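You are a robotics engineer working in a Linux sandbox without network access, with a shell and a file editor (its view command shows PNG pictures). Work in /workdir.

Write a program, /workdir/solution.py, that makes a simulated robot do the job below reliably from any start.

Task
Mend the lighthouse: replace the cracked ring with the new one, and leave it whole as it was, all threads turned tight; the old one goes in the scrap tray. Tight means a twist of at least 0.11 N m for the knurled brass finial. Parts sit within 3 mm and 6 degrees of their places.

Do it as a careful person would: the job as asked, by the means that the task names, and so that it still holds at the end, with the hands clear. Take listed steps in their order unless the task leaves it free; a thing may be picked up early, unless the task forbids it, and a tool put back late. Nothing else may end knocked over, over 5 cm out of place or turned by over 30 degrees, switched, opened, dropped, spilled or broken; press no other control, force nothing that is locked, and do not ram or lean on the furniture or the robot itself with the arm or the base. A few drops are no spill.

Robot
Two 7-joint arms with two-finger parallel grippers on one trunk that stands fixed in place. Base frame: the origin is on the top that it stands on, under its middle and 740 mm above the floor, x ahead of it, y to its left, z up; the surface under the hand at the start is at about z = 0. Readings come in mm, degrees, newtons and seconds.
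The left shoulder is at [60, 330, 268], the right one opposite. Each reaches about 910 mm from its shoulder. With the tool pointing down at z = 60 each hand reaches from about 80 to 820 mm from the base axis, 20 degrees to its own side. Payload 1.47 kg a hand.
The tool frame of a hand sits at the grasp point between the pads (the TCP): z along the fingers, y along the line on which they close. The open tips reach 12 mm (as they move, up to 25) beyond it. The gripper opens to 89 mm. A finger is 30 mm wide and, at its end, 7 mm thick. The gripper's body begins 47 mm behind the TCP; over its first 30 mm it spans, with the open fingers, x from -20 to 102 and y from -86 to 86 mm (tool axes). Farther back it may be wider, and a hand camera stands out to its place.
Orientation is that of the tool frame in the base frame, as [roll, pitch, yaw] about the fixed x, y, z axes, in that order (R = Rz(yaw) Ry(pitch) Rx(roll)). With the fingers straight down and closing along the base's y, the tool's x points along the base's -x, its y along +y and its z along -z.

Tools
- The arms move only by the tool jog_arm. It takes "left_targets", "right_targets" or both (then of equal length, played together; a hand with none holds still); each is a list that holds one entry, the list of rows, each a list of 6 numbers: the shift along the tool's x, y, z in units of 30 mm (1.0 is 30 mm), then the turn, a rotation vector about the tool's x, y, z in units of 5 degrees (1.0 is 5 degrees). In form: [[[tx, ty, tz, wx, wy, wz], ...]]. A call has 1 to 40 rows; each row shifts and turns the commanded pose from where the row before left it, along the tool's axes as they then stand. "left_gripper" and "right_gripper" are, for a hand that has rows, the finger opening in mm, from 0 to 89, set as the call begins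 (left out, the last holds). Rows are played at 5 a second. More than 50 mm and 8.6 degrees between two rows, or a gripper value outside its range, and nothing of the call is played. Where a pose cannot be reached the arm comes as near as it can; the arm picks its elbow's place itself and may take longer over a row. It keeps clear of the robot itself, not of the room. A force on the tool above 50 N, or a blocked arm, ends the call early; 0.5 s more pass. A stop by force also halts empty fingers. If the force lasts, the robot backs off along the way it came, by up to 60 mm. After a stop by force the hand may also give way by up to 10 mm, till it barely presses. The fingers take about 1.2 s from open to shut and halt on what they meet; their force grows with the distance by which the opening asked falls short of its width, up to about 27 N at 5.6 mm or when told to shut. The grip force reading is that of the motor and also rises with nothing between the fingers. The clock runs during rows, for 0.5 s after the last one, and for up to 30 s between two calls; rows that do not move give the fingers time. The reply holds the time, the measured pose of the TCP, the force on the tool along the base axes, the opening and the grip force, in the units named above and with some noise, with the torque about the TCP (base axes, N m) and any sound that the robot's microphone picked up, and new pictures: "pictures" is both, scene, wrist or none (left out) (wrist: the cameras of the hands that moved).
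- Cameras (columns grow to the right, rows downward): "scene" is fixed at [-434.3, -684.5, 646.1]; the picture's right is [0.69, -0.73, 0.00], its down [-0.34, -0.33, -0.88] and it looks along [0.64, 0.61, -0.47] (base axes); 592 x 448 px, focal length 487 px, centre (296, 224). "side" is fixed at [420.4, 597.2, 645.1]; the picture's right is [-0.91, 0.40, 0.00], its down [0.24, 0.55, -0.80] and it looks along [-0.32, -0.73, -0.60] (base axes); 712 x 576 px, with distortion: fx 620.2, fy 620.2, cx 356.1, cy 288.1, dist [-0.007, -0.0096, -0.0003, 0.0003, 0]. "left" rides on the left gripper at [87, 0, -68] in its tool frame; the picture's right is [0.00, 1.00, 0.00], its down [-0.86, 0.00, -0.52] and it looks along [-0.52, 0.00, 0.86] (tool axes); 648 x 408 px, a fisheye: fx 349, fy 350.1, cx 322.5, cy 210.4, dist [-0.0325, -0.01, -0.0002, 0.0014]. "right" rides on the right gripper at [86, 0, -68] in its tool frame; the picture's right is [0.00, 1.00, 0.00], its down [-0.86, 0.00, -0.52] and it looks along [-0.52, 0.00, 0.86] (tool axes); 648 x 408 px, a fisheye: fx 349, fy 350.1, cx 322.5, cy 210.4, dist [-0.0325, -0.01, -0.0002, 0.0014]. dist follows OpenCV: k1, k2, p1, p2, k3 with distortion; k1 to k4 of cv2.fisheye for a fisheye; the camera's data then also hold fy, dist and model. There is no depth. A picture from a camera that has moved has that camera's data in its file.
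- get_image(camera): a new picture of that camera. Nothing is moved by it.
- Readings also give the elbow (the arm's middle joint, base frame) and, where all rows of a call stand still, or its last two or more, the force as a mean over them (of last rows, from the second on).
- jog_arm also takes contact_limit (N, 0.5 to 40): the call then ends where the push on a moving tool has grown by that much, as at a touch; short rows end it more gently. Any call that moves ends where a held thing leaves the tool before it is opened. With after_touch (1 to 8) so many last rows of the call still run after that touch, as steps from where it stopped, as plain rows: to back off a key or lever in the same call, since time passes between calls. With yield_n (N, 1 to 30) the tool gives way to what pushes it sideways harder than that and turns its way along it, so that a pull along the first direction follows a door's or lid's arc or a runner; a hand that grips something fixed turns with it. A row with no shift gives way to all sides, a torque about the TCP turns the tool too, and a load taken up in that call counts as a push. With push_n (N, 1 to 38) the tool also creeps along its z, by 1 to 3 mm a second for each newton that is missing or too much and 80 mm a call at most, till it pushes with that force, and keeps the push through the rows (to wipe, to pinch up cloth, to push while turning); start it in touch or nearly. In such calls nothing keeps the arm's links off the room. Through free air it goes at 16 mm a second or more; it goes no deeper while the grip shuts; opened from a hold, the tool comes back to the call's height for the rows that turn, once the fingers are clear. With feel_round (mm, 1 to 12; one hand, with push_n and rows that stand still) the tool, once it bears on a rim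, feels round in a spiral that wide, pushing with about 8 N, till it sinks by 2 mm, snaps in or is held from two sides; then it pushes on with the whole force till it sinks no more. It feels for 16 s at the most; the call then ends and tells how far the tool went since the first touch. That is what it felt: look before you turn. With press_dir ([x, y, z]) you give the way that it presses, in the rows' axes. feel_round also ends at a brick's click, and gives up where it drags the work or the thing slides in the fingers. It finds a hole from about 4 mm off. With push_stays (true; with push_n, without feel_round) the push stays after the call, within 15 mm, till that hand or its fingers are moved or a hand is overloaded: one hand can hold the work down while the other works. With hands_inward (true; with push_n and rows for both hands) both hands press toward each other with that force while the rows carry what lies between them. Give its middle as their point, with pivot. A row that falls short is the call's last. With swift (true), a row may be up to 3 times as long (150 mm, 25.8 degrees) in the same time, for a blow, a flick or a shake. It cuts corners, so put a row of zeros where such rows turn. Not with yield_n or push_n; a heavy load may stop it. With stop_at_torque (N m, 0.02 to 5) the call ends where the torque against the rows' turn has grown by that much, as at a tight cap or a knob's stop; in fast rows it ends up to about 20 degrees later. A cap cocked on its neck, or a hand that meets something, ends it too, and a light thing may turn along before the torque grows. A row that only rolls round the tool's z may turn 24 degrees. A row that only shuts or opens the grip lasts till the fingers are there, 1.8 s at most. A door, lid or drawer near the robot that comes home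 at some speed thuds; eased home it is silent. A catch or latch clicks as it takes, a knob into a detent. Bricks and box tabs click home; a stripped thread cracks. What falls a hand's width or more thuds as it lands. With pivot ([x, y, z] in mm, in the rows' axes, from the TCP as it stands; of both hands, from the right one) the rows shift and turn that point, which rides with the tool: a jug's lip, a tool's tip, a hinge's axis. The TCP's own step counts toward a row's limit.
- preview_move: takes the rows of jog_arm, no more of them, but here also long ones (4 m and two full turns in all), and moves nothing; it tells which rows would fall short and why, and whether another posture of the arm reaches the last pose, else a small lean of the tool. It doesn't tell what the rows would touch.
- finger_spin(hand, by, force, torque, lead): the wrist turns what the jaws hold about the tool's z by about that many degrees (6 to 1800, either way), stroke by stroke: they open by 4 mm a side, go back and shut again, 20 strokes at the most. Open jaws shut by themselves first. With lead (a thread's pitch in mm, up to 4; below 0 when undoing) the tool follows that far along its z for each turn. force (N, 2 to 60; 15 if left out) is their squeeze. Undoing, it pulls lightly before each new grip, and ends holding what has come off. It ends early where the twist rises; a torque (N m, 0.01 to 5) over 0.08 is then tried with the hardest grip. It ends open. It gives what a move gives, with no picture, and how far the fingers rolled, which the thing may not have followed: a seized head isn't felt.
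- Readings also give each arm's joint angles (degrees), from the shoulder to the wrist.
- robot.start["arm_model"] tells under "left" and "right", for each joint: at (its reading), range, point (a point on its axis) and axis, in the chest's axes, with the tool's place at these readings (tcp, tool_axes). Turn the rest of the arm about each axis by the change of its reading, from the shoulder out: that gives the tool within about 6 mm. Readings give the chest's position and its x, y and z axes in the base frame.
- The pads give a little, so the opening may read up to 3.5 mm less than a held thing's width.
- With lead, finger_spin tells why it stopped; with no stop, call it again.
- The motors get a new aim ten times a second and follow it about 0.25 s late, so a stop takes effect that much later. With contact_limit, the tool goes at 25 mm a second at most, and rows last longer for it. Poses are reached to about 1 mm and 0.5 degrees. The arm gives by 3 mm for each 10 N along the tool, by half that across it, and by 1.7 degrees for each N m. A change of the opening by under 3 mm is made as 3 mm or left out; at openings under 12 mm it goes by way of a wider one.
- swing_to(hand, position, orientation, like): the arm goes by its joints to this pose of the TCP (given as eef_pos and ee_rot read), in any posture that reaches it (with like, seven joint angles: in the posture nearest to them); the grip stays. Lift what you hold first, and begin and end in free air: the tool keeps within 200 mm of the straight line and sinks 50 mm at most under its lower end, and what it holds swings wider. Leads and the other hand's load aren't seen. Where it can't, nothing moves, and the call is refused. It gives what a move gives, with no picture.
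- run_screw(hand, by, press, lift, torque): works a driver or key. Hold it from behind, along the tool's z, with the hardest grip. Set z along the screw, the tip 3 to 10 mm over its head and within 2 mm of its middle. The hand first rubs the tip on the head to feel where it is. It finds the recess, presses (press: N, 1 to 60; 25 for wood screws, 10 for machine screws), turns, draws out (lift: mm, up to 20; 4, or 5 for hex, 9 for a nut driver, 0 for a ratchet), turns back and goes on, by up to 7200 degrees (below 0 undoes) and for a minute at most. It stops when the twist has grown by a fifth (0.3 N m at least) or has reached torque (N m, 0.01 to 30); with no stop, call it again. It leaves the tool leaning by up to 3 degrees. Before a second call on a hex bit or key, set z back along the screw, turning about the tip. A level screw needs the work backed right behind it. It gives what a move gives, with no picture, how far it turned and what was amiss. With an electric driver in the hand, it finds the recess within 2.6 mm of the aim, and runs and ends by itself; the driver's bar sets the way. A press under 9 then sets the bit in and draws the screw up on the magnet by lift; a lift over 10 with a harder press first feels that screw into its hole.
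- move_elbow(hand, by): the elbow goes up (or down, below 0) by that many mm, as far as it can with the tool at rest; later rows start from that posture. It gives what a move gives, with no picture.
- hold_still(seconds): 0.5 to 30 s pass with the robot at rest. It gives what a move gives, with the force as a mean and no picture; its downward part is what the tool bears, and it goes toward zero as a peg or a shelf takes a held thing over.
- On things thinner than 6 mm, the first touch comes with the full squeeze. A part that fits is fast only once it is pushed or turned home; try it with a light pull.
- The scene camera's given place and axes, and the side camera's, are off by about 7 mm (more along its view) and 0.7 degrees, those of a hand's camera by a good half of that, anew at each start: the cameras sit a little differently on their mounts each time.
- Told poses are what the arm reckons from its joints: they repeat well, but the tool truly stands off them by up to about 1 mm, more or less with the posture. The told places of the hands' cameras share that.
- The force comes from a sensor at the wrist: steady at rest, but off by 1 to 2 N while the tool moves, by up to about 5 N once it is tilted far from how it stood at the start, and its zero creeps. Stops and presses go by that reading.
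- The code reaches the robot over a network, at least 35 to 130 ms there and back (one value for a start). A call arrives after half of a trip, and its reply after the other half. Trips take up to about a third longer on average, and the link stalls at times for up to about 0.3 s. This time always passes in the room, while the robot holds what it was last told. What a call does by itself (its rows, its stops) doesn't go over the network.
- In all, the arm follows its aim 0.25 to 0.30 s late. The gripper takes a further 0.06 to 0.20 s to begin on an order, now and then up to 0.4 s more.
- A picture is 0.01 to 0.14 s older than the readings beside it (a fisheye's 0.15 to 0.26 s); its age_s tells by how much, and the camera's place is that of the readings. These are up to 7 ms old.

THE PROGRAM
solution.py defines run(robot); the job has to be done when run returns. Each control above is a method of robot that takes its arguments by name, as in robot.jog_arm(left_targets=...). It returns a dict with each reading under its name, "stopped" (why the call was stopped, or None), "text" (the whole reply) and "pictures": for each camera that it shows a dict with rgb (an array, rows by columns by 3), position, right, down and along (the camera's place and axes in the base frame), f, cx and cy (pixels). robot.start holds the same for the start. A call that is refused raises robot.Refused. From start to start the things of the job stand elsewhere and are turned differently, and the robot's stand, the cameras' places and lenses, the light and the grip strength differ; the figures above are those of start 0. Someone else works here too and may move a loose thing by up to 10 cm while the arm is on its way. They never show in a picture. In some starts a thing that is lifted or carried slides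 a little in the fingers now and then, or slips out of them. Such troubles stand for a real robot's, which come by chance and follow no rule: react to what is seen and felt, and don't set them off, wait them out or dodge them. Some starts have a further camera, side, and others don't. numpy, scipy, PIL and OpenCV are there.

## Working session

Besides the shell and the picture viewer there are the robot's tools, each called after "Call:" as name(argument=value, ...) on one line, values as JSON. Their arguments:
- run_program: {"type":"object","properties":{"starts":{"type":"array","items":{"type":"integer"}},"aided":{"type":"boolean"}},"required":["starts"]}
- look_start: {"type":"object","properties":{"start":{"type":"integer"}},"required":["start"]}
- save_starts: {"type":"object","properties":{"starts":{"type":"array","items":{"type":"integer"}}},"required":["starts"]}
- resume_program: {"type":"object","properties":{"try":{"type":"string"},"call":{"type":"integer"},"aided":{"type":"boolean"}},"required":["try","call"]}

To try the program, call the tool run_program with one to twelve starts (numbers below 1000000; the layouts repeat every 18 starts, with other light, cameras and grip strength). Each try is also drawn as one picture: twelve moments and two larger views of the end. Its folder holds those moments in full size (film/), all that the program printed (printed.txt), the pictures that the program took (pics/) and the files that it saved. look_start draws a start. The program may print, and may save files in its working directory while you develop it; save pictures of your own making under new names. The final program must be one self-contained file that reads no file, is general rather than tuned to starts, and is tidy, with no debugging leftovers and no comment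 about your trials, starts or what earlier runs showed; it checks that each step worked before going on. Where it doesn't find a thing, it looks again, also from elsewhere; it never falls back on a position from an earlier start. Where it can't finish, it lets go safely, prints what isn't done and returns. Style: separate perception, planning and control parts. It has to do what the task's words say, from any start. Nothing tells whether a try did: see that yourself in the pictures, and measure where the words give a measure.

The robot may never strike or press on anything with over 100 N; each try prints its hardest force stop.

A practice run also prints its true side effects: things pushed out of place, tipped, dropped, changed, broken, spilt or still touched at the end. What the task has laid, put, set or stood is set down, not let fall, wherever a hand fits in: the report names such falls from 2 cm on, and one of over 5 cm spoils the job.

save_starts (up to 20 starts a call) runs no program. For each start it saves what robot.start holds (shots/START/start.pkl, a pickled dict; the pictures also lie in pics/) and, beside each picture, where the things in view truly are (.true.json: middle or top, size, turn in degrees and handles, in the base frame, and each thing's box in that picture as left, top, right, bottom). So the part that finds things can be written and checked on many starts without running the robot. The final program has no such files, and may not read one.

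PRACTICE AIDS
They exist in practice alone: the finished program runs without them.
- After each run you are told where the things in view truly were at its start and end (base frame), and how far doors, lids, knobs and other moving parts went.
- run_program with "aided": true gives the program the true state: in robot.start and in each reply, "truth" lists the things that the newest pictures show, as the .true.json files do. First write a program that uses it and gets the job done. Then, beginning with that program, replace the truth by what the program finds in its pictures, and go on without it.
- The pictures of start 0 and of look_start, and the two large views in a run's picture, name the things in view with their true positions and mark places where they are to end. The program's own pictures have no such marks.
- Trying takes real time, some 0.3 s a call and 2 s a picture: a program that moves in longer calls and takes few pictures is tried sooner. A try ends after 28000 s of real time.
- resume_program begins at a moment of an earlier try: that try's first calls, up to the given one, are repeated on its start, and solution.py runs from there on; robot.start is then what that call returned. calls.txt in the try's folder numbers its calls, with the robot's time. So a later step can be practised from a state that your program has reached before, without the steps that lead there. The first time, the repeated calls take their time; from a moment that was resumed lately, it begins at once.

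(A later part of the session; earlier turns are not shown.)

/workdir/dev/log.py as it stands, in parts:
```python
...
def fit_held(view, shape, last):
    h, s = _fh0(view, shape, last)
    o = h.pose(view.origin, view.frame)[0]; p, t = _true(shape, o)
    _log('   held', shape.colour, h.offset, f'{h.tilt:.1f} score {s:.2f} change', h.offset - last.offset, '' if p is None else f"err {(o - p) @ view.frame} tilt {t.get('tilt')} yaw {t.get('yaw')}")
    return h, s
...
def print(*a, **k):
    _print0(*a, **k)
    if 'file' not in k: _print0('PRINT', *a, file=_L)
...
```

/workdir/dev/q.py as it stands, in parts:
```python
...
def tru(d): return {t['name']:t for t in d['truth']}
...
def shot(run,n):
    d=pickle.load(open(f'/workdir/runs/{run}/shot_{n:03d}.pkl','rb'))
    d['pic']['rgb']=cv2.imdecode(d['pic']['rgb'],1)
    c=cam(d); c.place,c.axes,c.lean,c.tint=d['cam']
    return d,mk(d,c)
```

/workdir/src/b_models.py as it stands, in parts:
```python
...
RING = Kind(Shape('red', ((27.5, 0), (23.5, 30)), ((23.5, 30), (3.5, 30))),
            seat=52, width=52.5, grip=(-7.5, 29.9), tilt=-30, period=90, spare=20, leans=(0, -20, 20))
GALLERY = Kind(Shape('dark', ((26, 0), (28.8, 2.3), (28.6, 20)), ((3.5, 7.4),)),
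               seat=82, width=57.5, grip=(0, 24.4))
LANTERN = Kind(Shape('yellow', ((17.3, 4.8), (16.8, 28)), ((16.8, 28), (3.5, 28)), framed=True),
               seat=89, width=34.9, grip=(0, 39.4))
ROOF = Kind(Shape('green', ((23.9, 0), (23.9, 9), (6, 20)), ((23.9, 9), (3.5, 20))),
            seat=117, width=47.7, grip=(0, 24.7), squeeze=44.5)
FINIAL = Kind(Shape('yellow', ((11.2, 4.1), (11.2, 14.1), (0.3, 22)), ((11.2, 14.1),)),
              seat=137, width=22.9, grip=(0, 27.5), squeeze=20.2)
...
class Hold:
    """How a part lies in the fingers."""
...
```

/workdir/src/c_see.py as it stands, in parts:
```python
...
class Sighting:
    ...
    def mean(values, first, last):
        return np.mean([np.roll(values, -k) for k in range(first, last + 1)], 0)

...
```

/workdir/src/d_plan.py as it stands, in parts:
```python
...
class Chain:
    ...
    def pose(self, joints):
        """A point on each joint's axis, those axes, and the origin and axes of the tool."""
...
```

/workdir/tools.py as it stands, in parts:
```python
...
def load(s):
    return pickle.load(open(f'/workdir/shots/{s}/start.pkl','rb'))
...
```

```bash
cd /workdir && cat > dev/q30.py <<'EOF'
exec(open('/workdir/dev/q.py').read())
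import re,os
from multiprocessing import Pool
K={'new ring':RING,'cracked ring':RING,'gallery':GALLERY,'lantern':LANTERN,'roof':ROOF,'finial':FINIAL}
TN={'gallery':'railed gallery','lantern':'lighthouse lantern','roof':'lighthouse roof','finial':'knurled brass finial'}
def one(f):
    run=f.split('/')[-2]; n=int(f[-7:-4])
    d=pickle.load(open(f,'rb'))
    if not d['part']: return None
    d,v=shot(run,n); k=K[d['part']]; t=tru(d).get(TN.get(d['part'],d['part']))
    if not t: return None
    h,s=fit_held(v,k.shape,Hold(*d['hold']))
    o,fr=h.pose(v.origin,v.frame); mid=o+fr[:,2]*k.shape.height/2
    return run,n,d['part'],s,(mid-np.array(t['centre']))@v.frame,h.offset-d['hold'][0],h.tilt-d['hold'][1]
if __name__=='__main__':
    fs=sorted(sum([glob.glob(f'/workdir/runs/{r}_start*/shot_*.pkl') for r in sys.argv[1:]],[]))
    with Pool(8) as p: R=[r for r in p.map(one,fs) if r]
    for part in K:
        E=np.array([r[4] for r in R if r[2]==part]); print(part,len(E),'mean',E.mean(0),'sd',E.std(0),'max',abs(E).max(0), 'minscore',min(r[3] for r in R if r[2]==part))
    for r in R:
        if r[3]<0.3 or abs(r[4][:2]).max()>1.8 or abs(r[4][2])>3.5: print(*r)
EOF
nproc; time python3 dev/q30.py 027
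```

```text
2
new ring 29 mean [-0.44  0.04  0.35] sd [0.52 0.36 0.36] max [1.07 1.06 1.29] minscore 0.8033227920532227
cracked ring 13 mean [-0.44 -0.14  0.2 ] sd [0.51 0.36 0.57] max [1.12 0.64 0.99] minscore 0.8224881887435913
gallery 21 mean [-0.14  0.15  0.54] sd [0.7  0.44 0.35] max [1.48 1.15 1.15] minscore 0.6249716281890869
lantern 20 mean [ 0.26  0.06 -0.26] sd [0.51 0.32 0.4 ] max [1.1  0.66 0.98] minscore 0.41668322682380676
roof 24 mean [-0.15 -0.    0.01] sd [0.5  0.45 0.24] max [0.97 1.14 0.56] minscore 0.7388022541999817
finial 19 mean [-0.25  0.01  0.01] sd [0.59 0.4  0.39] max [1.44 0.91 0.81] minscore 0.6661523580551147
real	0m6.417s
user	0m10.893s
sys	0m0.808s
```

Call:
run_program(starts=[110,116,118,120,123,1,124,125,126,127,128,129], aided=true)

```text
start 110: the program ran to its end; ended at 788 s after 431 calls; force stops 0; side effects: none; picture: runs/029_start110/film.png
truly, at the start (base frame, mm): new ring middle [103.0, 112.0, 15.0], turned 68.0 degrees; railed gallery middle [219.0, 134.0, 92.0], turned 45.0 degrees; lighthouse lantern middle [219.0, 134.0, 103.0], turned 45.0 degrees; lighthouse roof middle [219.0, 134.0, 127.0], turned 45.0 degrees; knurled brass finial middle [219.0, 134.0, 148.0], turned 45.0 degrees; cracked ring middle [219.0, 134.0, 67.0], turned 45.0 degrees; mayak scrap top [107.0, -166.0, 4.0], turned 65.0 degrees; leaflet middle [378.0, 495.0, 133.0], turned 50.0 degrees
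truly, at the end (base frame, mm): new ring middle [225.0, 129.0, 67.0], turned 20.0 degrees; railed gallery middle [226.0, 129.0, 92.0], turned 14.0 degrees; lighthouse lantern middle [226.0, 129.0, 103.0], turned 21.0 degrees; lighthouse roof middle [226.0, 130.0, 127.0], turned 7.0 degrees; knurled brass finial middle [226.0, 129.0, 148.0], turned -167.0 degrees; cracked ring middle [109.0, -168.0, 19.0], turned 157.0 degrees; mayak scrap top [107.0, -166.0, 4.0], turned 65.0 degrees; leaflet middle [378.0, 495.0, 133.0], turned 50.0 degrees
The finial bore a twist of 0.15 N m.
The lighthouse is mended.
calls 431 pics 48 real 957

start 116: the program ran to its end; ended at 939 s after 533 calls; force stops 0; side effects: none; picture: runs/029_start116/film.png
truly, at the start (base frame, mm): new ring middle [184.0, 237.0, 15.0], turned -43.0 degrees; railed gallery middle [240.0, 150.0, 92.0], turned -90.0 degrees; lighthouse lantern middle [240.0, 150.0, 103.0], turned -90.0 degrees; lighthouse roof middle [240.0, 150.0, 127.0], turned -90.0 degrees; knurled brass finial middle [240.0, 150.0, 148.0], turned -90.0 degrees; cracked ring middle [240.0, 150.0, 67.0], turned -90.0 degrees; mayak scrap top [175.0, 476.0, 4.0], turned -85.0 degrees; leaflet middle [534.0, -88.0, 133.0], turned -98.0 degrees; scrap tray middle [175.0, 476.0, 13.0], turned -85.0 degrees; lighthouse rock middle [240.0, 150.0, 73.0], turned -90.0 degrees
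truly, at the end (base frame, mm): new ring middle [241.0, 148.0, 67.0], turned -92.0 degrees; railed gallery middle [242.0, 148.0, 92.0], turned -91.0 degrees; lighthouse lantern middle [242.0, 148.0, 103.0], turned -92.0 degrees; lighthouse roof middle [242.0, 148.0, 127.0], turned -92.0 degrees; knurled brass finial middle [242.0, 148.0, 148.0], turned -99.0 degrees; cracked ring middle [176.0, 477.0, 19.0], turned -17.0 degrees; mayak scrap top [175.0, 476.0, 4.0], turned -85.0 degrees; leaflet middle [534.0, -88.0, 133.0], turned -98.0 degrees
Trying again: the new ring is not where it was.
The finial bore a twist of 0.15 N m.
The lighthouse is mended.
calls 533 pics 68 real 1002

start 118: the program ran to its end; ended at 875 s after 506 calls; force stops 0; side effects: none; picture: runs/029_start118/film.png
truly, at the start (base frame, mm): new ring middle [244.0, 142.0, 15.0], turned 5.0 degrees; railed gallery middle [290.0, 276.0, 92.0], turned 45.0 degrees; lighthouse lantern middle [290.0, 276.0, 103.0], turned 45.0 degrees; lighthouse roof middle [290.0, 276.0, 127.0], turned 45.0 degrees; knurled brass finial middle [290.0, 276.0, 148.0], turned 45.0 degrees; cracked ring middle [290.0, 276.0, 67.0], turned 45.0 degrees; mayak scrap top [70.0, 156.0, 4.0], turned 27.0 degrees; lighthouse rock middle [290.0, 276.0, 73.0], turned 45.0 degrees; leaflet middle [381.0, 675.0, 133.0], turned 60.0 degrees
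truly, at the end (base frame, mm): new ring middle [289.0, 276.0, 67.0], turned 44.0 degrees; railed gallery middle [289.0, 276.0, 92.0], turned 45.0 degrees; lighthouse lantern middle [289.0, 276.0, 103.0], turned 45.0 degrees; lighthouse roof middle [289.0, 276.0, 127.0], turned 36.0 degrees; knurled brass finial middle [290.0, 276.0, 148.0], turned -143.0 degrees; cracked ring middle [70.0, 155.0, 19.0], turned 142.0 degrees; mayak scrap top [70.0, 156.0, 4.0], turned 27.0 degrees; leaflet middle [381.0, 675.0, 133.0], turned 60.0 degrees
Trying again: the cracked ring has left the fingers.
Trying again: the cracked ring is not where it was.
The finial bore a twist of 0.15 N m.
The lighthouse is mended.
calls 506 pics 63 real 934

start 120: the program ran to its end; ended at 1139 s after 683 calls; force stops 0; side effects: none; picture: runs/029_start120/film.png
truly, at the start (base frame, mm): new ring middle [142.0, 13.0, 15.0], turned -152.0 degrees; railed gallery middle [190.0, -100.0, 92.0], turned -90.0 degrees; lighthouse lantern middle [190.0, -100.0, 103.0], turned -90.0 degrees; lighthouse roof middle [190.0, -100.0, 127.0], turned -90.0 degrees; knurled brass finial middle [190.0, -100.0, 148.0], turned -90.0 degrees; cracked ring middle [190.0, -100.0, 67.0], turned -90.0 degrees; mayak scrap top [288.0, 227.0, 4.0], turned -96.0 degrees; leaflet middle [513.0, -259.0, 133.0], turned -79.0 degrees; lighthouse rock middle [190.0, -100.0, 73.0], turned -90.0 degrees; scrap tray middle [288.0, 227.0, 13.0], turned -96.0 degrees
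truly, at the end (base frame, mm): new ring middle [187.0, -104.0, 67.0], turned 85.0 degrees; railed gallery middle [186.0, -104.0, 92.0], turned -93.0 degrees; lighthouse lantern middle [186.0, -105.0, 103.0], turned -92.0 degrees; lighthouse roof middle [187.0, -105.0, 127.0], turned -92.0 degrees; knurled brass finial middle [187.0, -104.0, 148.0], turned 77.0 degrees; cracked ring middle [288.0, 228.0, 19.0], turned 45.0 degrees; mayak scrap top [288.0, 227.0, 4.0], turned -96.0 degrees; leaflet middle [513.0, -259.0, 133.0], turned -79.0 degrees; glue bottle middle [595.0, 300.0, 60.0], turned -90.0 degrees; paint pot middle [585.0, 400.0, 26.0], turned -60.0 degrees; scrap tray middle [288.0, 227.0, 13.0], turned -96.0 degrees
The finial bore a twist of 0.15 N m.
The lighthouse is mended.
calls 683 pics 57 real 1310

start 123: the program ran to its end; ended at 729 s after 386 calls; force stops 0; side effects: none; picture: runs/029_start123/film.png
truly, at the start (base frame, mm): new ring middle [140.0, 67.0, 15.0], turned -4.0 degrees; railed gallery middle [190.0, -100.0, 92.0], turned -90.0 degrees; lighthouse lantern middle [190.0, -100.0, 103.0], turned -90.0 degrees; lighthouse roof middle [190.0, -100.0, 127.0], turned -90.0 degrees; knurled brass finial middle [190.0, -100.0, 148.0], turned -90.0 degrees; cracked ring middle [190.0, -100.0, 67.0], turned -90.0 degrees; mayak scrap top [309.0, 123.0, 4.0], turned -57.0 degrees; leaflet middle [524.0, -293.0, 133.0], turned -94.0 degrees; scrap tray middle [309.0, 123.0, 13.0], turned -57.0 degrees; lighthouse rock middle [190.0, -100.0, 73.0], turned -90.0 degrees
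truly, at the end (base frame, mm): new ring middle [190.0, -100.0, 67.0], turned 0.0 degrees; railed gallery middle [190.0, -100.0, 92.0], turned -89.0 degrees; lighthouse lantern middle [190.0, -99.0, 103.0], turned -90.0 degrees; lighthouse roof middle [190.0, -100.0, 127.0], turned -89.0 degrees; knurled brass finial middle [190.0, -100.0, 148.0], turned 84.0 degrees; cracked ring middle [309.0, 123.0, 19.0], turned 14.0 degrees; mayak scrap top [309.0, 123.0, 4.0], turned -57.0 degrees; leaflet middle [524.0, -293.0, 133.0], turned -94.0 degrees; glue bottle middle [595.0, 300.0, 60.0], turned -90.0 degrees; paint pot middle [585.0, 400.0, 26.0], turned -60.0 degrees
The finial bore a twist of 0.15 N m.
The lighthouse is mended.
calls 386 pics 51 real 833

start 1: the program ran to its end; ended at 733 s after 375 calls; force stops 0; side effects: none; picture: runs/029_start1/film.png
truly, at the start (base frame, mm): new ring middle [136.0, -13.0, 15.0], turned -21.0 degrees; railed gallery middle [190.0, -100.0, 92.0], turned -90.0 degrees; lighthouse lantern middle [190.0, -100.0, 103.0], turned -90.0 degrees; lighthouse roof middle [190.0, -100.0, 127.0], turned -90.0 degrees; knurled brass finial middle [190.0, -100.0, 148.0], turned -90.0 degrees; cracked ring middle [190.0, -100.0, 67.0], turned -90.0 degrees; mayak scrap top [98.0, 125.0, 4.0], turned 166.0 degrees; leaflet middle [508.0, -251.0, 133.0], turned -99.0 degrees; glue bottle middle [595.0, 300.0, 60.0], turned -90.0 degrees
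truly, at the end (base frame, mm): new ring middle [191.0, -99.0, 67.0], turned -90.0 degrees; railed gallery middle [190.0, -100.0, 92.0], turned -90.0 degrees; lighthouse lantern middle [190.0, -99.0, 103.0], turned -90.0 degrees; lighthouse roof middle [190.0, -99.0, 127.0], turned -86.0 degrees; knurled brass finial middle [190.0, -99.0, 148.0], turned 84.0 degrees; cracked ring middle [96.0, 125.0, 19.0], turned 157.0 degrees; mayak scrap top [98.0, 125.0, 4.0], turned 166.0 degrees; leaflet middle [508.0, -251.0, 133.0], turned -99.0 degrees; glue bottle middle [595.0, 300.0, 60.0], turned -90.0 degrees; paint pot middle [585.0, 400.0, 26.0], turned -60.0 degrees
The finial bore a twist of 0.15 N m.
The lighthouse is mended.
calls 375 pics 48 real 837

start 124: the program ran to its end; ended at 680 s after 365 calls; force stops 0; side effects: none; picture: runs/029_start124/film.png
truly, at the start (base frame, mm): new ring middle [285.0, 103.0, 15.0], turned -78.0 degrees; railed gallery middle [240.0, -50.0, 92.0], turned -90.0 degrees; lighthouse lantern middle [240.0, -50.0, 103.0], turned -90.0 degrees; lighthouse roof middle [240.0, -50.0, 127.0], turned -90.0 degrees; knurled brass finial middle [240.0, -50.0, 148.0], turned -90.0 degrees; cracked ring middle [240.0, -50.0, 67.0], turned -90.0 degrees; mayak scrap top [142.0, 134.0, 4.0], turned -81.0 degrees; leaflet middle [528.0, -284.0, 133.0], turned -95.0 degrees; lighthouse rock middle [240.0, -50.0, 73.0], turned -90.0 degrees; scrap tray middle [142.0, 134.0, 13.0], turned -81.0 degrees
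truly, at the end (base frame, mm): new ring middle [240.0, -49.0, 67.0], turned -87.0 degrees; railed gallery middle [241.0, -50.0, 92.0], turned -90.0 degrees; lighthouse lantern middle [241.0, -50.0, 103.0], turned -90.0 degrees; lighthouse roof middle [240.0, -50.0, 127.0], turned -96.0 degrees; knurled brass finial middle [240.0, -50.0, 148.0], turned 83.0 degrees; cracked ring middle [143.0, 133.0, 19.0], turned -174.0 degrees; mayak scrap top [142.0, 134.0, 4.0], turned -81.0 degrees; leaflet middle [528.0, -284.0, 133.0], turned -95.0 degrees; glue bottle middle [645.0, 350.0, 60.0], turned -90.0 degrees
The finial bore a twist of 0.15 N m.
The lighthouse is mended.
calls 365 pics 47 real 782

start 125: the program ran to its end; ended at 745 s after 382 calls; force stops 0; side effects: none; picture: runs/029_start125/film.png
truly, at the start (base frame, mm): new ring middle [244.0, 77.0, 15.0], turned -56.0 degrees; railed gallery middle [240.0, -50.0, 92.0], turned -90.0 degrees; lighthouse lantern middle [240.0, -50.0, 103.0], turned -90.0 degrees; lighthouse roof middle [240.0, -50.0, 127.0], turned -90.0 degrees; knurled brass finial middle [240.0, -50.0, 148.0], turned -90.0 degrees; cracked ring middle [240.0, -50.0, 67.0], turned -90.0 degrees; mayak scrap top [220.0, 241.0, 4.0], turned -97.0 degrees; leaflet middle [462.0, -241.0, 133.0], turned -100.0 degrees; lighthouse rock middle [240.0, -50.0, 73.0], turned -90.0 degrees; scrap tray middle [220.0, 241.0, 13.0], turned -97.0 degrees; glue bottle middle [645.0, 350.0, 60.0], turned -90.0 degrees
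truly, at the end (base frame, mm): new ring middle [243.0, -48.0, 67.0], turned -88.0 degrees; railed gallery middle [242.0, -48.0, 92.0], turned -89.0 degrees; lighthouse lantern middle [242.0, -48.0, 103.0], turned -89.0 degrees; lighthouse roof middle [242.0, -48.0, 127.0], turned -89.0 degrees; knurled brass finial middle [242.0, -49.0, 148.0], turned 83.0 degrees; cracked ring middle [220.0, 242.0, 19.0], turned -145.0 degrees; mayak scrap top [220.0, 241.0, 4.0], turned -97.0 degrees; leaflet middle [462.0, -241.0, 133.0], turned -100.0 degrees; glue bottle middle [645.0, 350.0, 60.0], turned -90.0 degrees; scrap tray middle [220.0, 241.0, 13.0], turned -97.0 degrees
The finial bore a twist of 0.15 N m.
The lighthouse is mended.
calls 382 pics 47 real 837

start 126: the program ran to its end; ended at 947 s after 507 calls; force stops 0; side effects: none; picture: runs/029_start126/film.png
truly, at the start (base frame, mm): new ring middle [93.0, -13.0, 15.0], turned -164.0 degrees; railed gallery middle [140.0, -150.0, 92.0], turned -90.0 degrees; lighthouse lantern middle [140.0, -150.0, 103.0], turned -90.0 degrees; lighthouse roof middle [140.0, -150.0, 127.0], turned -90.0 degrees; knurled brass finial middle [140.0, -150.0, 148.0], turned -90.0 degrees; cracked ring middle [140.0, -150.0, 67.0], turned -90.0 degrees; mayak scrap top [106.0, 160.0, 4.0], turned -55.0 degrees; leaflet middle [464.0, -373.0, 133.0], turned -101.0 degrees; lighthouse rock middle [140.0, -150.0, 73.0], turned -90.0 degrees; glue bottle middle [545.0, 250.0, 60.0], turned -90.0 degrees
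truly, at the end (base frame, mm): new ring middle [140.0, -151.0, 67.0], turned -90.0 degrees; railed gallery middle [140.0, -150.0, 92.0], turned -90.0 degrees; lighthouse lantern middle [141.0, -151.0, 103.0], turned -90.0 degrees; lighthouse roof middle [140.0, -150.0, 127.0], turned -89.0 degrees; knurled brass finial middle [140.0, -150.0, 148.0], turned 80.0 degrees; cracked ring middle [106.0, 158.0, 19.0], turned 16.0 degrees; mayak scrap top [106.0, 160.0, 4.0], turned -55.0 degrees; leaflet middle [464.0, -373.0, 133.0], turned -101.0 degrees; paint pot middle [535.0, 350.0, 26.0], turned -60.0 degrees; glue bottle middle [545.0, 250.0, 60.0], turned -90.0 degrees
Trying again: the pictures of the rock disagree.
The finial bore a twist of 0.15 N m.
The lighthouse is mended.
calls 507 pics 68 real 1011

start 127: the program ran to its end; ended at 731 s after 392 calls; force stops 0; side effects: none; picture: runs/029_start127/film.png
truly, at the start (base frame, mm): new ring middle [136.0, -13.0, 15.0], turned -21.0 degrees; railed gallery middle [190.0, -100.0, 92.0], turned -90.0 degrees; lighthouse lantern middle [190.0, -100.0, 103.0], turned -90.0 degrees; lighthouse roof middle [190.0, -100.0, 127.0], turned -90.0 degrees; knurled brass finial middle [190.0, -100.0, 148.0], turned -90.0 degrees; cracked ring middle [190.0, -100.0, 67.0], turned -90.0 degrees; mayak scrap top [98.0, 125.0, 4.0], turned 166.0 degrees; leaflet middle [508.0, -251.0, 133.0], turned -99.0 degrees; lighthouse rock middle [190.0, -100.0, 73.0], turned -90.0 degrees; scrap tray middle [98.0, 125.0, 13.0], turned 166.0 degrees
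truly, at the end (base frame, mm): new ring middle [189.0, -100.0, 67.0], turned -90.0 degrees; railed gallery middle [190.0, -100.0, 92.0], turned -90.0 degrees; lighthouse lantern middle [189.0, -100.0, 103.0], turned -90.0 degrees; lighthouse roof middle [190.0, -100.0, 127.0], turned -90.0 degrees; knurled brass finial middle [189.0, -100.0, 148.0], turned -98.0 degrees; cracked ring middle [98.0, 125.0, 19.0], turned 154.0 degrees; mayak scrap top [98.0, 125.0, 4.0], turned 166.0 degrees; leaflet middle [508.0, -251.0, 133.0], turned -99.0 degrees; glue bottle middle [595.0, 300.0, 60.0], turned -90.0 degrees; paint pot middle [585.0, 400.0, 26.0], turned -60.0 degrees
The finial bore a twist of 0.15 N m.
The lighthouse is mended.
calls 392 pics 52 real 826

start 128: the program ran to its end; ended at 848 s after 443 calls; force stops 0; side effects: none; picture: runs/029_start128/film.png
truly, at the start (base frame, mm): new ring middle [103.0, 112.0, 15.0], turned 68.0 degrees; railed gallery middle [219.0, 134.0, 92.0], turned 45.0 degrees; lighthouse lantern middle [219.0, 134.0, 103.0], turned 45.0 degrees; lighthouse roof middle [219.0, 134.0, 127.0], turned 45.0 degrees; knurled brass finial middle [219.0, 134.0, 148.0], turned 45.0 degrees; cracked ring middle [219.0, 134.0, 67.0], turned 45.0 degrees; mayak scrap top [107.0, -166.0, 4.0], turned 65.0 degrees; leaflet middle [378.0, 495.0, 133.0], turned 50.0 degrees; lighthouse rock middle [219.0, 134.0, 73.0], turned 45.0 degrees
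truly, at the end (base frame, mm): new ring middle [221.0, 130.0, 67.0], turned 36.0 degrees; railed gallery middle [221.0, 131.0, 92.0], turned 37.0 degrees; lighthouse lantern middle [221.0, 130.0, 103.0], turned 36.0 degrees; lighthouse roof middle [221.0, 130.0, 127.0], turned 34.0 degrees; knurled brass finial middle [220.0, 131.0, 148.0], turned 37.0 degrees; cracked ring middle [109.0, -167.0, 19.0], turned 177.0 degrees; mayak scrap top [107.0, -166.0, 4.0], turned 65.0 degrees; leaflet middle [378.0, 495.0, 133.0], turned 50.0 degrees
Trying again: the hand touched something on its way down.
Trying again: the gallery is not where it was.
The finial bore a twist of 0.15 N m.
The lighthouse is mended.
calls 443 pics 52 real 968

start 129: the program ran to its end; ended at 732 s after 378 calls; force stops 0; side effects: none; picture: runs/029_start129/film.png
truly, at the start (base frame, mm): new ring middle [198.0, 76.0, 15.0], turned -116.0 degrees; railed gallery middle [240.0, -50.0, 92.0], turned -90.0 degrees; lighthouse lantern middle [240.0, -50.0, 103.0], turned -90.0 degrees; lighthouse roof middle [240.0, -50.0, 127.0], turned -90.0 degrees; knurled brass finial middle [240.0, -50.0, 148.0], turned -90.0 degrees; cracked ring middle [240.0, -50.0, 67.0], turned -90.0 degrees; mayak scrap top [194.0, 274.0, 4.0], turned -105.0 degrees; leaflet middle [468.0, -180.0, 133.0], turned -99.0 degrees; lighthouse rock middle [240.0, -50.0, 73.0], turned -90.0 degrees; scrap tray middle [194.0, 274.0, 13.0], turned -105.0 degrees; glue bottle middle [645.0, 350.0, 60.0], turned -90.0 degrees
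truly, at the end (base frame, mm): new ring middle [233.0, -51.0, 67.0], turned -94.0 degrees; railed gallery middle [233.0, -52.0, 92.0], turned -95.0 degrees; lighthouse lantern middle [233.0, -51.0, 103.0], turned -95.0 degrees; lighthouse roof middle [233.0, -51.0, 127.0], turned -95.0 degrees; knurled brass finial middle [233.0, -51.0, 148.0], turned -98.0 degrees; cracked ring middle [192.0, 275.0, 19.0], turned -147.0 degrees; mayak scrap top [194.0, 274.0, 4.0], turned -105.0 degrees; leaflet middle [468.0, -180.0, 133.0], turned -99.0 degrees; glue bottle middle [645.0, 350.0, 60.0], turned -90.0 degrees
The finial bore a twist of 0.15 N m.
The lighthouse is mended.
calls 378 pics 47 real 844
```

```bash
cd /workdir && cat lg.sh cx.sh; for s in 110 128 129 120; do echo == $s; grep -n -E "^STEP|fit blue|^PRINT" runs/029_start$s/log.txt | sed -E 's/ +/ /g' | awk '/STEP|PRINT/{print;next}{k=$NF; if(k!=last){print}; last=k}' | cut -c1-150; done
```

```text
#!/bin/bash
# compact log: lg.sh RUN [from] [to]
awk -v a=${2:-0} -v b=${3:-99999} '$1 ~ /^[0-9]+$/ {n=$1} n>=a && n<=b' /workdir/runs/$1/log.txt | sed -e 's/stopped in row \([0-9]*\) ([a-z ]*): the force on the tool changed.*/STOP\1/' -e 's/stopped in row \([0-9]*\) ([a-z ]*): /STOP\1 /' -e 's/ J \[[^]]*\]//' -e 's/\[-\?1[78][0-9.]*, \([-0-9.]*, [-0-9.]*\)\] F/[\1] F/' -e 's/, /,/g' -e 's/<\(fetch\|bring\)//g' | cut -c1-${W:-175}
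#!/bin/bash
# context round the n-th PRINT: cx.sh RUN n before after
l=$(grep -n "^PRINT" /workdir/runs/$1/log.txt | sed -n "$2p" | cut -d: -f1)
sed -n "$((l-$3)),$((l+$4))p" /workdir/runs/$1/log.txt | sed -e 's/stopped in row \([0-9]*\) ([a-z ]*): the force on the tool changed.*/STOP\1/' -e 's/stopped in row \([0-9]*\) ([a-z ]*): /STOP\1 /' -e "${J:-s/ J \[[^]]*\]//}" -e 's/\[-\?1[78][0-9.]*, \([-0-9.]*, [-0-9.]*\)\] F/[\1] F/' -e 's/, /,/g' -e 's/<\(fetch\|bring\)//g' -e 's/ T [-0-9.]* op/ op/' | cut -c1-${W:-175}
== 110
1:STEP 0 survey after call 0
6: fit blue [223.2 139.7 0. ] 0.80 moved 0.9 
7: fit blue [219.3 124.4 0. ] 0.74 moved 4.9 
16: fit blue [215.8 134.1 0. ] 0.77 moved 10.3 err [-3.2 0.1 0. ] tilt 0 yaw 45.0
17:STEP 1 bring finial table after call 12
96:STEP 2 bring roof table after call 89
100: fit blue [220.5 131.6 0. ] 0.76 moved 0.8 err [ 1.5 -2.4 0. ] tilt 0 yaw 46.0
125:STEP 3 bring lantern table after call 116
154:STEP 4 bring gallery table after call 143
177:STEP 5 bring cracked ring tray after call 164
213:STEP 6 bring new ring rod after call 196
254:STEP 7 bring gallery rod after call 234
286:STEP 8 bring lantern rod after call 264
319:STEP 9 bring roof rod after call 295
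349:STEP 10 bring finial rod after call 323
400:STEP 11 tighten after call 372
452: fit blue [226.9 127.1 0. ] 0.76 moved 7.4 err [ 0.9 -1.9 0. ] tilt 0 yaw 20.0
454:PRINT The finial bore a twist of 0.15 N m.
455:STEP 12 check_scrap after call 423
464:PRINT The lighthouse is mended.
465:PRINT calls 431 pics 48 real 957
== 128
1:STEP 0 survey after call 0
6: fit blue [223.3 140.8 0. ] 0.82 moved 1.1 
7: fit blue [218.3 132.7 0. ] 0.73 moved 4.0 
17: fit blue [222.7 135.1 0. ] 0.92 moved 4.9 err [3.7 1.1 0. ] tilt 0 yaw 45.0
18:STEP 1 bring finial table after call 12
86:STEP 2 bring roof table after call 78
110:STEP 3 bring lantern table after call 100
135:STEP 4 bring gallery table after call 123
160:STEP 5 bring cracked ring tray after call 146
196:STEP 6 bring new ring rod after call 178
240:STEP 7 bring gallery rod after call 219
246:PRINT Trying again: the hand touched something on its way down.
253:PRINT Trying again: the gallery is not where it was.
296:STEP 8 bring lantern rod after call 273
327:STEP 9 bring roof rod after call 302
356:STEP 10 bring finial rod after call 329
404:STEP 11 tighten after call 375
465: fit blue [222.8 129.8 0. ] 0.75 moved 1.9 err [ 2.8 -1.2 0. ] tilt 0 yaw 35.0
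467:PRINT The finial bore a twist of 0.15 N m.
468:STEP 12 check_scrap after call 435
477:PRINT The lighthouse is mended.
478:PRINT calls 443 pics 52 real 968
== 129
1:STEP 0 survey after call 0
6: fit blue [242.2 -42.6 0. ] 0.73 moved 5.8 
7: fit blue [241.9 -45.8 0. ] 0.79 moved 2.6 
16: fit blue [243.3 -45.2 0. ] 0.76 moved 1.5 err [3.3 4.8 0. ] tilt 0 yaw -90.0
17:STEP 1 bring finial table after call 12
85:STEP 2 bring roof table after call 78
108:STEP 3 bring lantern table after call 99
129:STEP 4 bring gallery table after call 118
152:STEP 5 bring cracked ring tray after call 139
187:STEP 6 bring new ring rod after call 170
233:STEP 7 bring gallery rod after call 213
266:STEP 8 bring lantern rod after call 244
297:STEP 9 bring roof rod after call 273
328:STEP 10 bring finial rod after call 302
355:STEP 11 tighten after call 328
359: fit blue [235.6 -50.1 0. ] 0.75 moved 3.1 err [-1.4 0.9 0. ] tilt 0 yaw -93.0
400: fit blue [232.3 -50.6 0. ] 0.76 moved 3.3 err [-0.7 0.4 0. ] tilt 0 yaw -95.0
402:PRINT The finial bore a twist of 0.15 N m.
403:STEP 12 check_scrap after call 372
410:PRINT The lighthouse is mended.
411:PRINT calls 378 pics 47 real 844
== 120
1:STEP 0 survey after call 0
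7: fit blue [190. -92.1 0. ] 0.70 moved 4.4 
8: fit blue [ 193.8 -100.5 0. ] 0.79 moved 1.8 
17: fit blue [190.1 -95.5 0. ] 0.77 moved 6.2 err [0.1 4.5 0. ] tilt 0 yaw -90.0
18:STEP 1 bring finial table after call 13
90:STEP 2 bring roof table after call 83
114:STEP 3 bring lantern table after call 105
137:STEP 4 bring gallery table after call 126
161:STEP 5 bring cracked ring tray after call 148
191:STEP 6 bring new ring rod after call 174
291:STEP 7 bring gallery rod after call 270
404:STEP 8 bring lantern rod after call 380
473:STEP 9 bring roof rod after call 446
594:STEP 10 bring finial rod after call 564
661:STEP 11 tighten after call 629
665: fit blue [ 186.7 -104.2 0. ] 0.73 moved 5.9 err [-0.3 0.8 0. ] tilt 0 yaw -95.0
712:PRINT The finial bore a twist of 0.15 N m.
713:STEP 12 check_scrap after call 677
720:PRINT The lighthouse is mended.
721:PRINT calls 683 pics 57 real 1310
```

```bash
cd /workdir && W=200 ./lg.sh 029_start110 349 423
```

```text
349 585.7 r go<trim [218.6,130.7,178.4] [1.1,161.0] F [0.0,-0.2,-0.4] T 0.0 op 22.8 16.2 E [40,75] 
350 587.9 r feel<slide [218.8,130.9,173.2] [1.2,161.0] F [0.0,-0.3,0.8] T 0.01 op 22.8 16.0 E [42,78] STOP8
351 588.9 r wait<relieve<slide<thread_on [218.9,131.0,173.2] [1.2,161.0] F [0.0,-0.4,0.4] T 0.01 op 22.8 16.8 E [42,78] 
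352 590.2 r feel<slide [219.0,131.0,173.2] [1.2,161.0] F [0.1,-0.3,0.6] T 0.01 op 22.8 16.0 E [43,77] STOP4
353 591.3 r wait<relieve<slide<thread_on [218.9,131.0,173.2] [1.2,161.0] F [0.2,-0.3,0.3] T 0.01 op 22.8 16.5 E [43,77] 
354 592.3 r wait<relieve<come_out<thread_on [218.9,131.1,173.2] [1.2,161.0] F [0.1,-0.3,0.1] T 0.01 op 22.8 16.1 E [43,77] 
355 594.3 r feel<slide [218.6,130.5,196.8] [1.2,161.0] F [0.1,-0.3,-0.6] T 0.0 op 22.8 16.6 E [35,70] 
356 595.5 r go<trim [221.5,130.5,178.6] [1.2,161.0] F [0.2,-0.2,-0.4] T 0.01 op 22.8 16.5 E [42,76] 
357 597.5 r feel<slide [221.5,130.8,173.3] [1.2,161.0] F [0.1,-0.5,0.6] T 0.01 op 22.8 16.9 E [43,76] STOP7
358 598.6 r wait<relieve<slide<thread_on [221.6,130.9,173.3] [1.2,161.0] F [-0.1,-0.4,0.2] T 0.01 op 22.8 16.9 E [44,77] 
359 599.8 r feel<slide [221.5,130.4,173.3] [1.2,161.0] F [0.1,-0.7,0.5] T 0.01 op 22.8 16.2 E [42,77] STOP3
360 600.9 r wait<relieve<slide<thread_on [221.5,130.6,173.3] [1.2,161.0] F [0.2,-0.4,0.3] T 0.01 op 22.8 16.3 E [42,77] 
361 601.9 r wait<relieve<come_out<thread_on [221.5,130.6,173.3] [1.2,161.0] F [0.1,-0.5,0.3] T 0.0 op 22.8 16.5 E [42,77] 
362 603.9 r feel<slide [221.7,130.5,197.3] [1.2,160.5] F [0.1,-0.2,-0.5] T 0.0 op 22.8 16.7 E [37,71] 
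363 605.0 r go<trim [220.8,131.7,178.3] [1.2,161.0] F [0.2,-0.2,-0.4] T 0.0 op 22.8 16.6 E [43,77] 
364 607.5 r feel<slide [220.6,132.6,170.2] [1.2,161.0] F [1.0,3.9,-1.8] T 0.0 op 22.8 16.2 E [45,79] STOP9
365 608.5 r wait<relieve<slide<thread_on [220.6,132.6,170.2] [1.2,161.1] F [0.8,3.9,-1.7] T 0.01 op 22.8 16.5 E [45,79] 
366 609.7 r relieve<slide<thread_on [220.6,132.6,170.2] [1.2,161.1] F [0.9,4.0,-1.7] T 0.01 op 22.8 16.5 E [45,79] 
367 610.9 r relieve<slide<thread_on [220.7,132.9,170.1] [1.2,161.0] F [0.7,1.4,-1.7] T 0.01 op 22.8 16.6 E [45,79] 
368 612.2 r feel<slide [220.7,133.0,170.1] [1.2,161.0] F [0.2,-0.2,0.5] T 0.0 op 22.8 16.8 E [45,79] STOP4
369 613.3 r wait<relieve<slide<thread_on [220.7,133.0,170.1] [1.2,161.0] F [0.2,-0.2,0.3] T 0.0 op 22.8 16.7 E [45,79] 
370 616.5 r roll<thread_on [218.2,133.9,169.6] [-1.3,-19.2] F [-4.3,1.3,-0.1] T 0.02 op 22.8 16.2 E [39,83] 
371 618.3 r set_fingers<thread_on [218.2,133.9,169.5] [-1.3,-19.4] F [0.0,-0.4,0.1] T 0.01 op 36.1 0.1 E [39,83] 
372 619.4 r go<come_out [223.3,131.1,197.3] [-1.3,-18.9] F [0.1,-0.2,-0.1] T 0.01 op 36.1 0.1 E [33,73] 
STEP 11 tighten after call 372
   plan best<sweep<tighten 23 0.1s ['r [221. 131.] roll 90 tilt 0 sw -180 c 1.8+0.0'] 0
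374 625.5 r go<travel [220.0,131.3,197.0] [0.0,160.8] F [0.2,-0.1,0.0] T 0.01 op 36.1 0.0 E [36,70] 
PIC 45 look<tighten
   fit blue [220.7 131.2   0. ] 0.75 moved 0.2 err [ 0.7 -1.8  0. ] tilt 0 yaw 46.0
   onrod yellow [221.3 133.8 142.5] 0.94 err [1.3 0.8 0.5] tilt 0 yaw 46.0
377 629.1 r feel<go_in [221.4,131.4,163.3] [0.2,160.8] F [0.0,-0.2,0.0] T 0.01 op 36.1 0.0 E [46,81] 
378 634.1 r roll<stroke<tighten [225.1,131.3,163.4] [-0.2,-19.8] F [4.9,1.3,0.1] T 0.03 op 22.8 27.8 E [40,83] 
379 638.5 r roll<roll_back<tighten [220.7,130.9,162.4] [0.3,161.4] F [0.1,-0.3,-0.1] T 0.01 op 34.6 0.2 E [48,79] 
380 639.7 r go<trim [220.8,130.9,163.3] [-0.2,160.9] F [0.1,-0.3,-0.1] T 0.01 op 34.6 0.0 E [50,79] 
381 645.7 r roll<stroke<tighten [226.2,129.6,165.5] [0.1,-19.5] F [5.8,-4.6,4.5] T 0.02 op 22.8 27.5 E [42,80] 
382 650.4 r roll<roll_back<tighten [220.9,131.9,161.6] [-0.2,161.1] F [0.1,-0.2,0.1] T 0.01 op 35.0 0.2 E [53,78] 
383 651.6 r go<trim [221.0,130.8,163.8] [-0.2,161.0] F [-0.2,-0.2,0.0] T 0.01 op 35.0 0.1 E [52,77] 
384 657.0 r roll<stroke<tighten [224.3,129.1,164.1] [-0.4,-19.8] F [4.0,-5.9,3.6] T 0.03 op 22.8 28.7 E [43,81] 
385 661.8 r roll<roll_back<tighten [221.2,130.4,163.7] [0.1,161.3] F [0.2,-0.3,0.1] T 0.01 op 35.0 0.0 E [54,77] 
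386 667.5 r roll<stroke<tighten [222.1,128.4,163.0] [0.0,-19.0] F [0.8,-6.5,1.5] T 0.04 op 22.4 27.7 E [44,79] 
387 672.5 r roll<roll_back<tighten [220.9,130.7,163.5] [0.0,161.2] F [0.1,-0.1,0.0] T 0.01 op 34.6 0.0 E [55,77] 
388 677.2 r roll<stroke<tighten [220.8,128.8,162.1] [0.0,-19.0] F [-1.8,-6.2,2.1] T 0.01 op 22.8 28.0 E [45,81] 
389 681.6 r roll<roll_back<tighten [221.2,130.3,164.7] [0.1,161.1] F [-0.1,-0.3,0.0] T 0.01 op 34.6 0.1 E [56,76] 
390 682.8 r go<trim [220.1,131.3,163.4] [0.1,160.5] F [-0.1,-0.3,0.1] T 0.01 op 34.6 0.0 E [55,77] 
391 687.8 r roll<stroke<tighten [219.2,130.2,161.9] [0.1,-19.3] F [-3.1,-4.5,1.3] T 0.02 op 22.8 27.9 E [46,81] 
392 691.8 r roll<roll_back<tighten [220.7,131.6,164.6] [0.0,160.9] F [0.1,-0.1,0.1] T 0.01 op 34.6 0.1 E [57,77] 
393 692.9 r go<trim [220.5,131.8,163.6] [0.0,160.9] F [0.0,0.0,0.2] T 0.01 op 34.6 0.1 E [58,76] 
394 698.3 r roll<stroke<tighten [217.3,131.7,162.3] [0.4,-18.9] F [-5.3,-1.6,1.6] T 0.02 op 22.8 27.9 E [45,80] 
395 702.3 r roll<roll_back<tighten [220.8,131.5,163.5] [-0.4,160.2] F [-0.1,0.2,0.3] T 0.01 op 34.6 0.2 E [59,76] 
396 707.1 r roll<stroke<tighten [216.4,132.1,163.9] [0.3,-19.6] F [-6.0,-0.3,2.5] T 0.01 op 22.8 27.8 E [45,81] 
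397 711.1 r roll<roll_back<tighten [220.1,131.3,163.4] [0.1,160.4] F [0.1,-0.2,0.3] T 0.02 op 35.0 0.1 E [57,76] 
398 716.0 r roll<stroke<tighten [218.1,134.2,163.4] [0.2,-19.3] F [-3.9,3.9,0.8] T 0.01 op 22.8 28.0 E [46,81] 
399 720.5 r roll<roll_back<tighten [220.2,131.4,162.4] [-0.1,160.9] F [0.2,-0.1,-0.1] T 0.01 op 35.0 0.1 E [60,77] 
400 721.6 r go<trim [221.5,131.6,163.2] [-0.1,160.8] F [0.1,-0.1,-0.2] T 0.01 op 35.0 0.0 E [60,77] 
401 727.0 r roll<stroke<tighten [217.6,134.0,163.9] [0.2,-19.3] F [-5.0,3.0,2.4] T 0.04 op 22.8 27.8 E [47,80] 
402 731.4 r roll<roll_back<tighten [220.5,131.0,161.9] [0.1,160.7] F [-0.1,-0.1,0.2] T 0.01 op 35.0 0.0 E [60,75] 
403 732.6 r go<trim [220.5,131.1,164.2] [0.1,160.6] F [0.1,-0.2,0.2] T 0.01 op 35.0 0.0 E [58,76] 
404 737.6 r roll<stroke<tighten [221.2,133.1,164.3] [0.2,-19.8] F [0.3,5.2,0.1] T 0.03 op 22.8 28.3 E [46,80] 
405 742.0 r roll<roll_back<tighten [221.0,131.3,162.1] [-0.1,161.5] F [0.2,-0.1,0.3] T 0.02 op 35.0 0.1 E [59,76] 
406 743.2 r go<trim [220.7,131.3,163.9] [0.1,160.6] F [0.1,-0.3,0.0] T 0.01 op 35.0 0.1 E [59,76] 
407 745.5 r roll<stroke<tighten [224.4,130.8,164.5] [0.0,128.6] F [-0.2,-0.5,0.2] T 0.02 op 22.8 27.9 E [58,77] STOP5 the torque grew by the amount asked; th
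408 747.4 r roll<roll_back<wring [224.3,131.2,164.1] [0.1,160.6] F [0.1,0.1,0.1] T 0.02 op 35.0 0.0 E [60,76] 
409 748.6 r go<trim [221.4,131.4,163.1] [0.1,160.6] F [0.1,-0.1,0.2] T 0.01 op 35.0 0.0 E [60,76] 
410 750.9 r roll<stroke<wring [221.5,131.4,163.0] [0.1,157.7] F [0.2,-0.1,0.3] T -0.06 op 22.8 28.2 E [60,76] STOP5 the torque grew by the amount asked; th
411 752.9 r roll<roll_back<wring [221.5,131.5,164.0] [0.1,160.8] F [0.1,-0.2,0.1] T 0.01 op 35.0 0.0 E [60,76] 
412 756.2 r roll<stroke<wring [221.6,131.6,163.9] [0.1,155.4] F [0.2,0.3,0.2] T -0.08 op 22.8 27.9 E [59,76] STOP7 the torque grew by the amount asked; th
413 758.1 r roll<roll_back<wring [221.6,131.6,163.7] [0.1,161.0] F [0.3,-0.1,0.3] T 0.01 op 35.0 0.0 E [61,76] 
414 763.2 r roll<stroke<wring [221.6,131.7,163.4] [0.2,151.1] F [-0.1,-0.4,0.3] T -0.08 op 22.8 27.9 E [60,76] STOP10 the torque grew by the amount asked; t
415 765.1 r roll<roll_back<wring [221.8,131.8,163.5] [0.3,161.1] F [0.2,-0.1,0.3] T 0.01 op 35.0 0.0 E [60,76] 
416 766.3 r go<trim [220.7,130.9,163.4] [-0.2,160.6] F [0.0,-0.3,0.3] T 0.01 op 35.0 0.1 E [60,76] 
417 768.5 r roll<stroke<wring [220.9,131.3,163.1] [-0.2,157.7] F [0.0,0.2,0.4] T -0.05 op 22.8 28.1 E [60,76] STOP5 the torque grew by the amount asked; th
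418 770.5 r roll<roll_back<wring [220.9,131.5,164.1] [-0.2,161.0] F [0.0,-0.1,0.2] T 0.01 op 35.0 0.0 E [60,75] 
419 773.1 r roll<stroke<wring [220.8,131.8,164.0] [-0.3,151.1] F [0.9,2.9,0.3] T 0.11 op 22.8 28.0 E [59,76] 
420 774.5 r set_fingers<tighten [220.8,131.1,164.1] [-0.3,151.1] F [0.2,-0.2,0.3] T 0.02 op 35.0 0.2 E [58,75] 
421 775.6 r go<come_out [220.7,131.7,197.1] [-0.3,151.1] F [-0.2,0.0,0.1] T 0.02 op 35.0 0.1 E [47,68] 
PIC 46 look<tighten
   fit blue [226.9 127.1   0. ] 0.76 moved 7.4 err [ 0.9 -1.9  0. ] tilt 0 yaw 20.0
   onrod yellow [227.3 129.6 137.5] 0.93 err [1.3 0.6 0.5] tilt 0 yaw -167.0
PRINT The finial bore a twist of 0.15 N m.
STEP 12 check_scrap after call 423
   plan best<lookout<check_scrap 88 0.5s ['r [ 110. -166.] roll 0 tilt 0 sw 0.0 c 2.3+0.0'] 0
```

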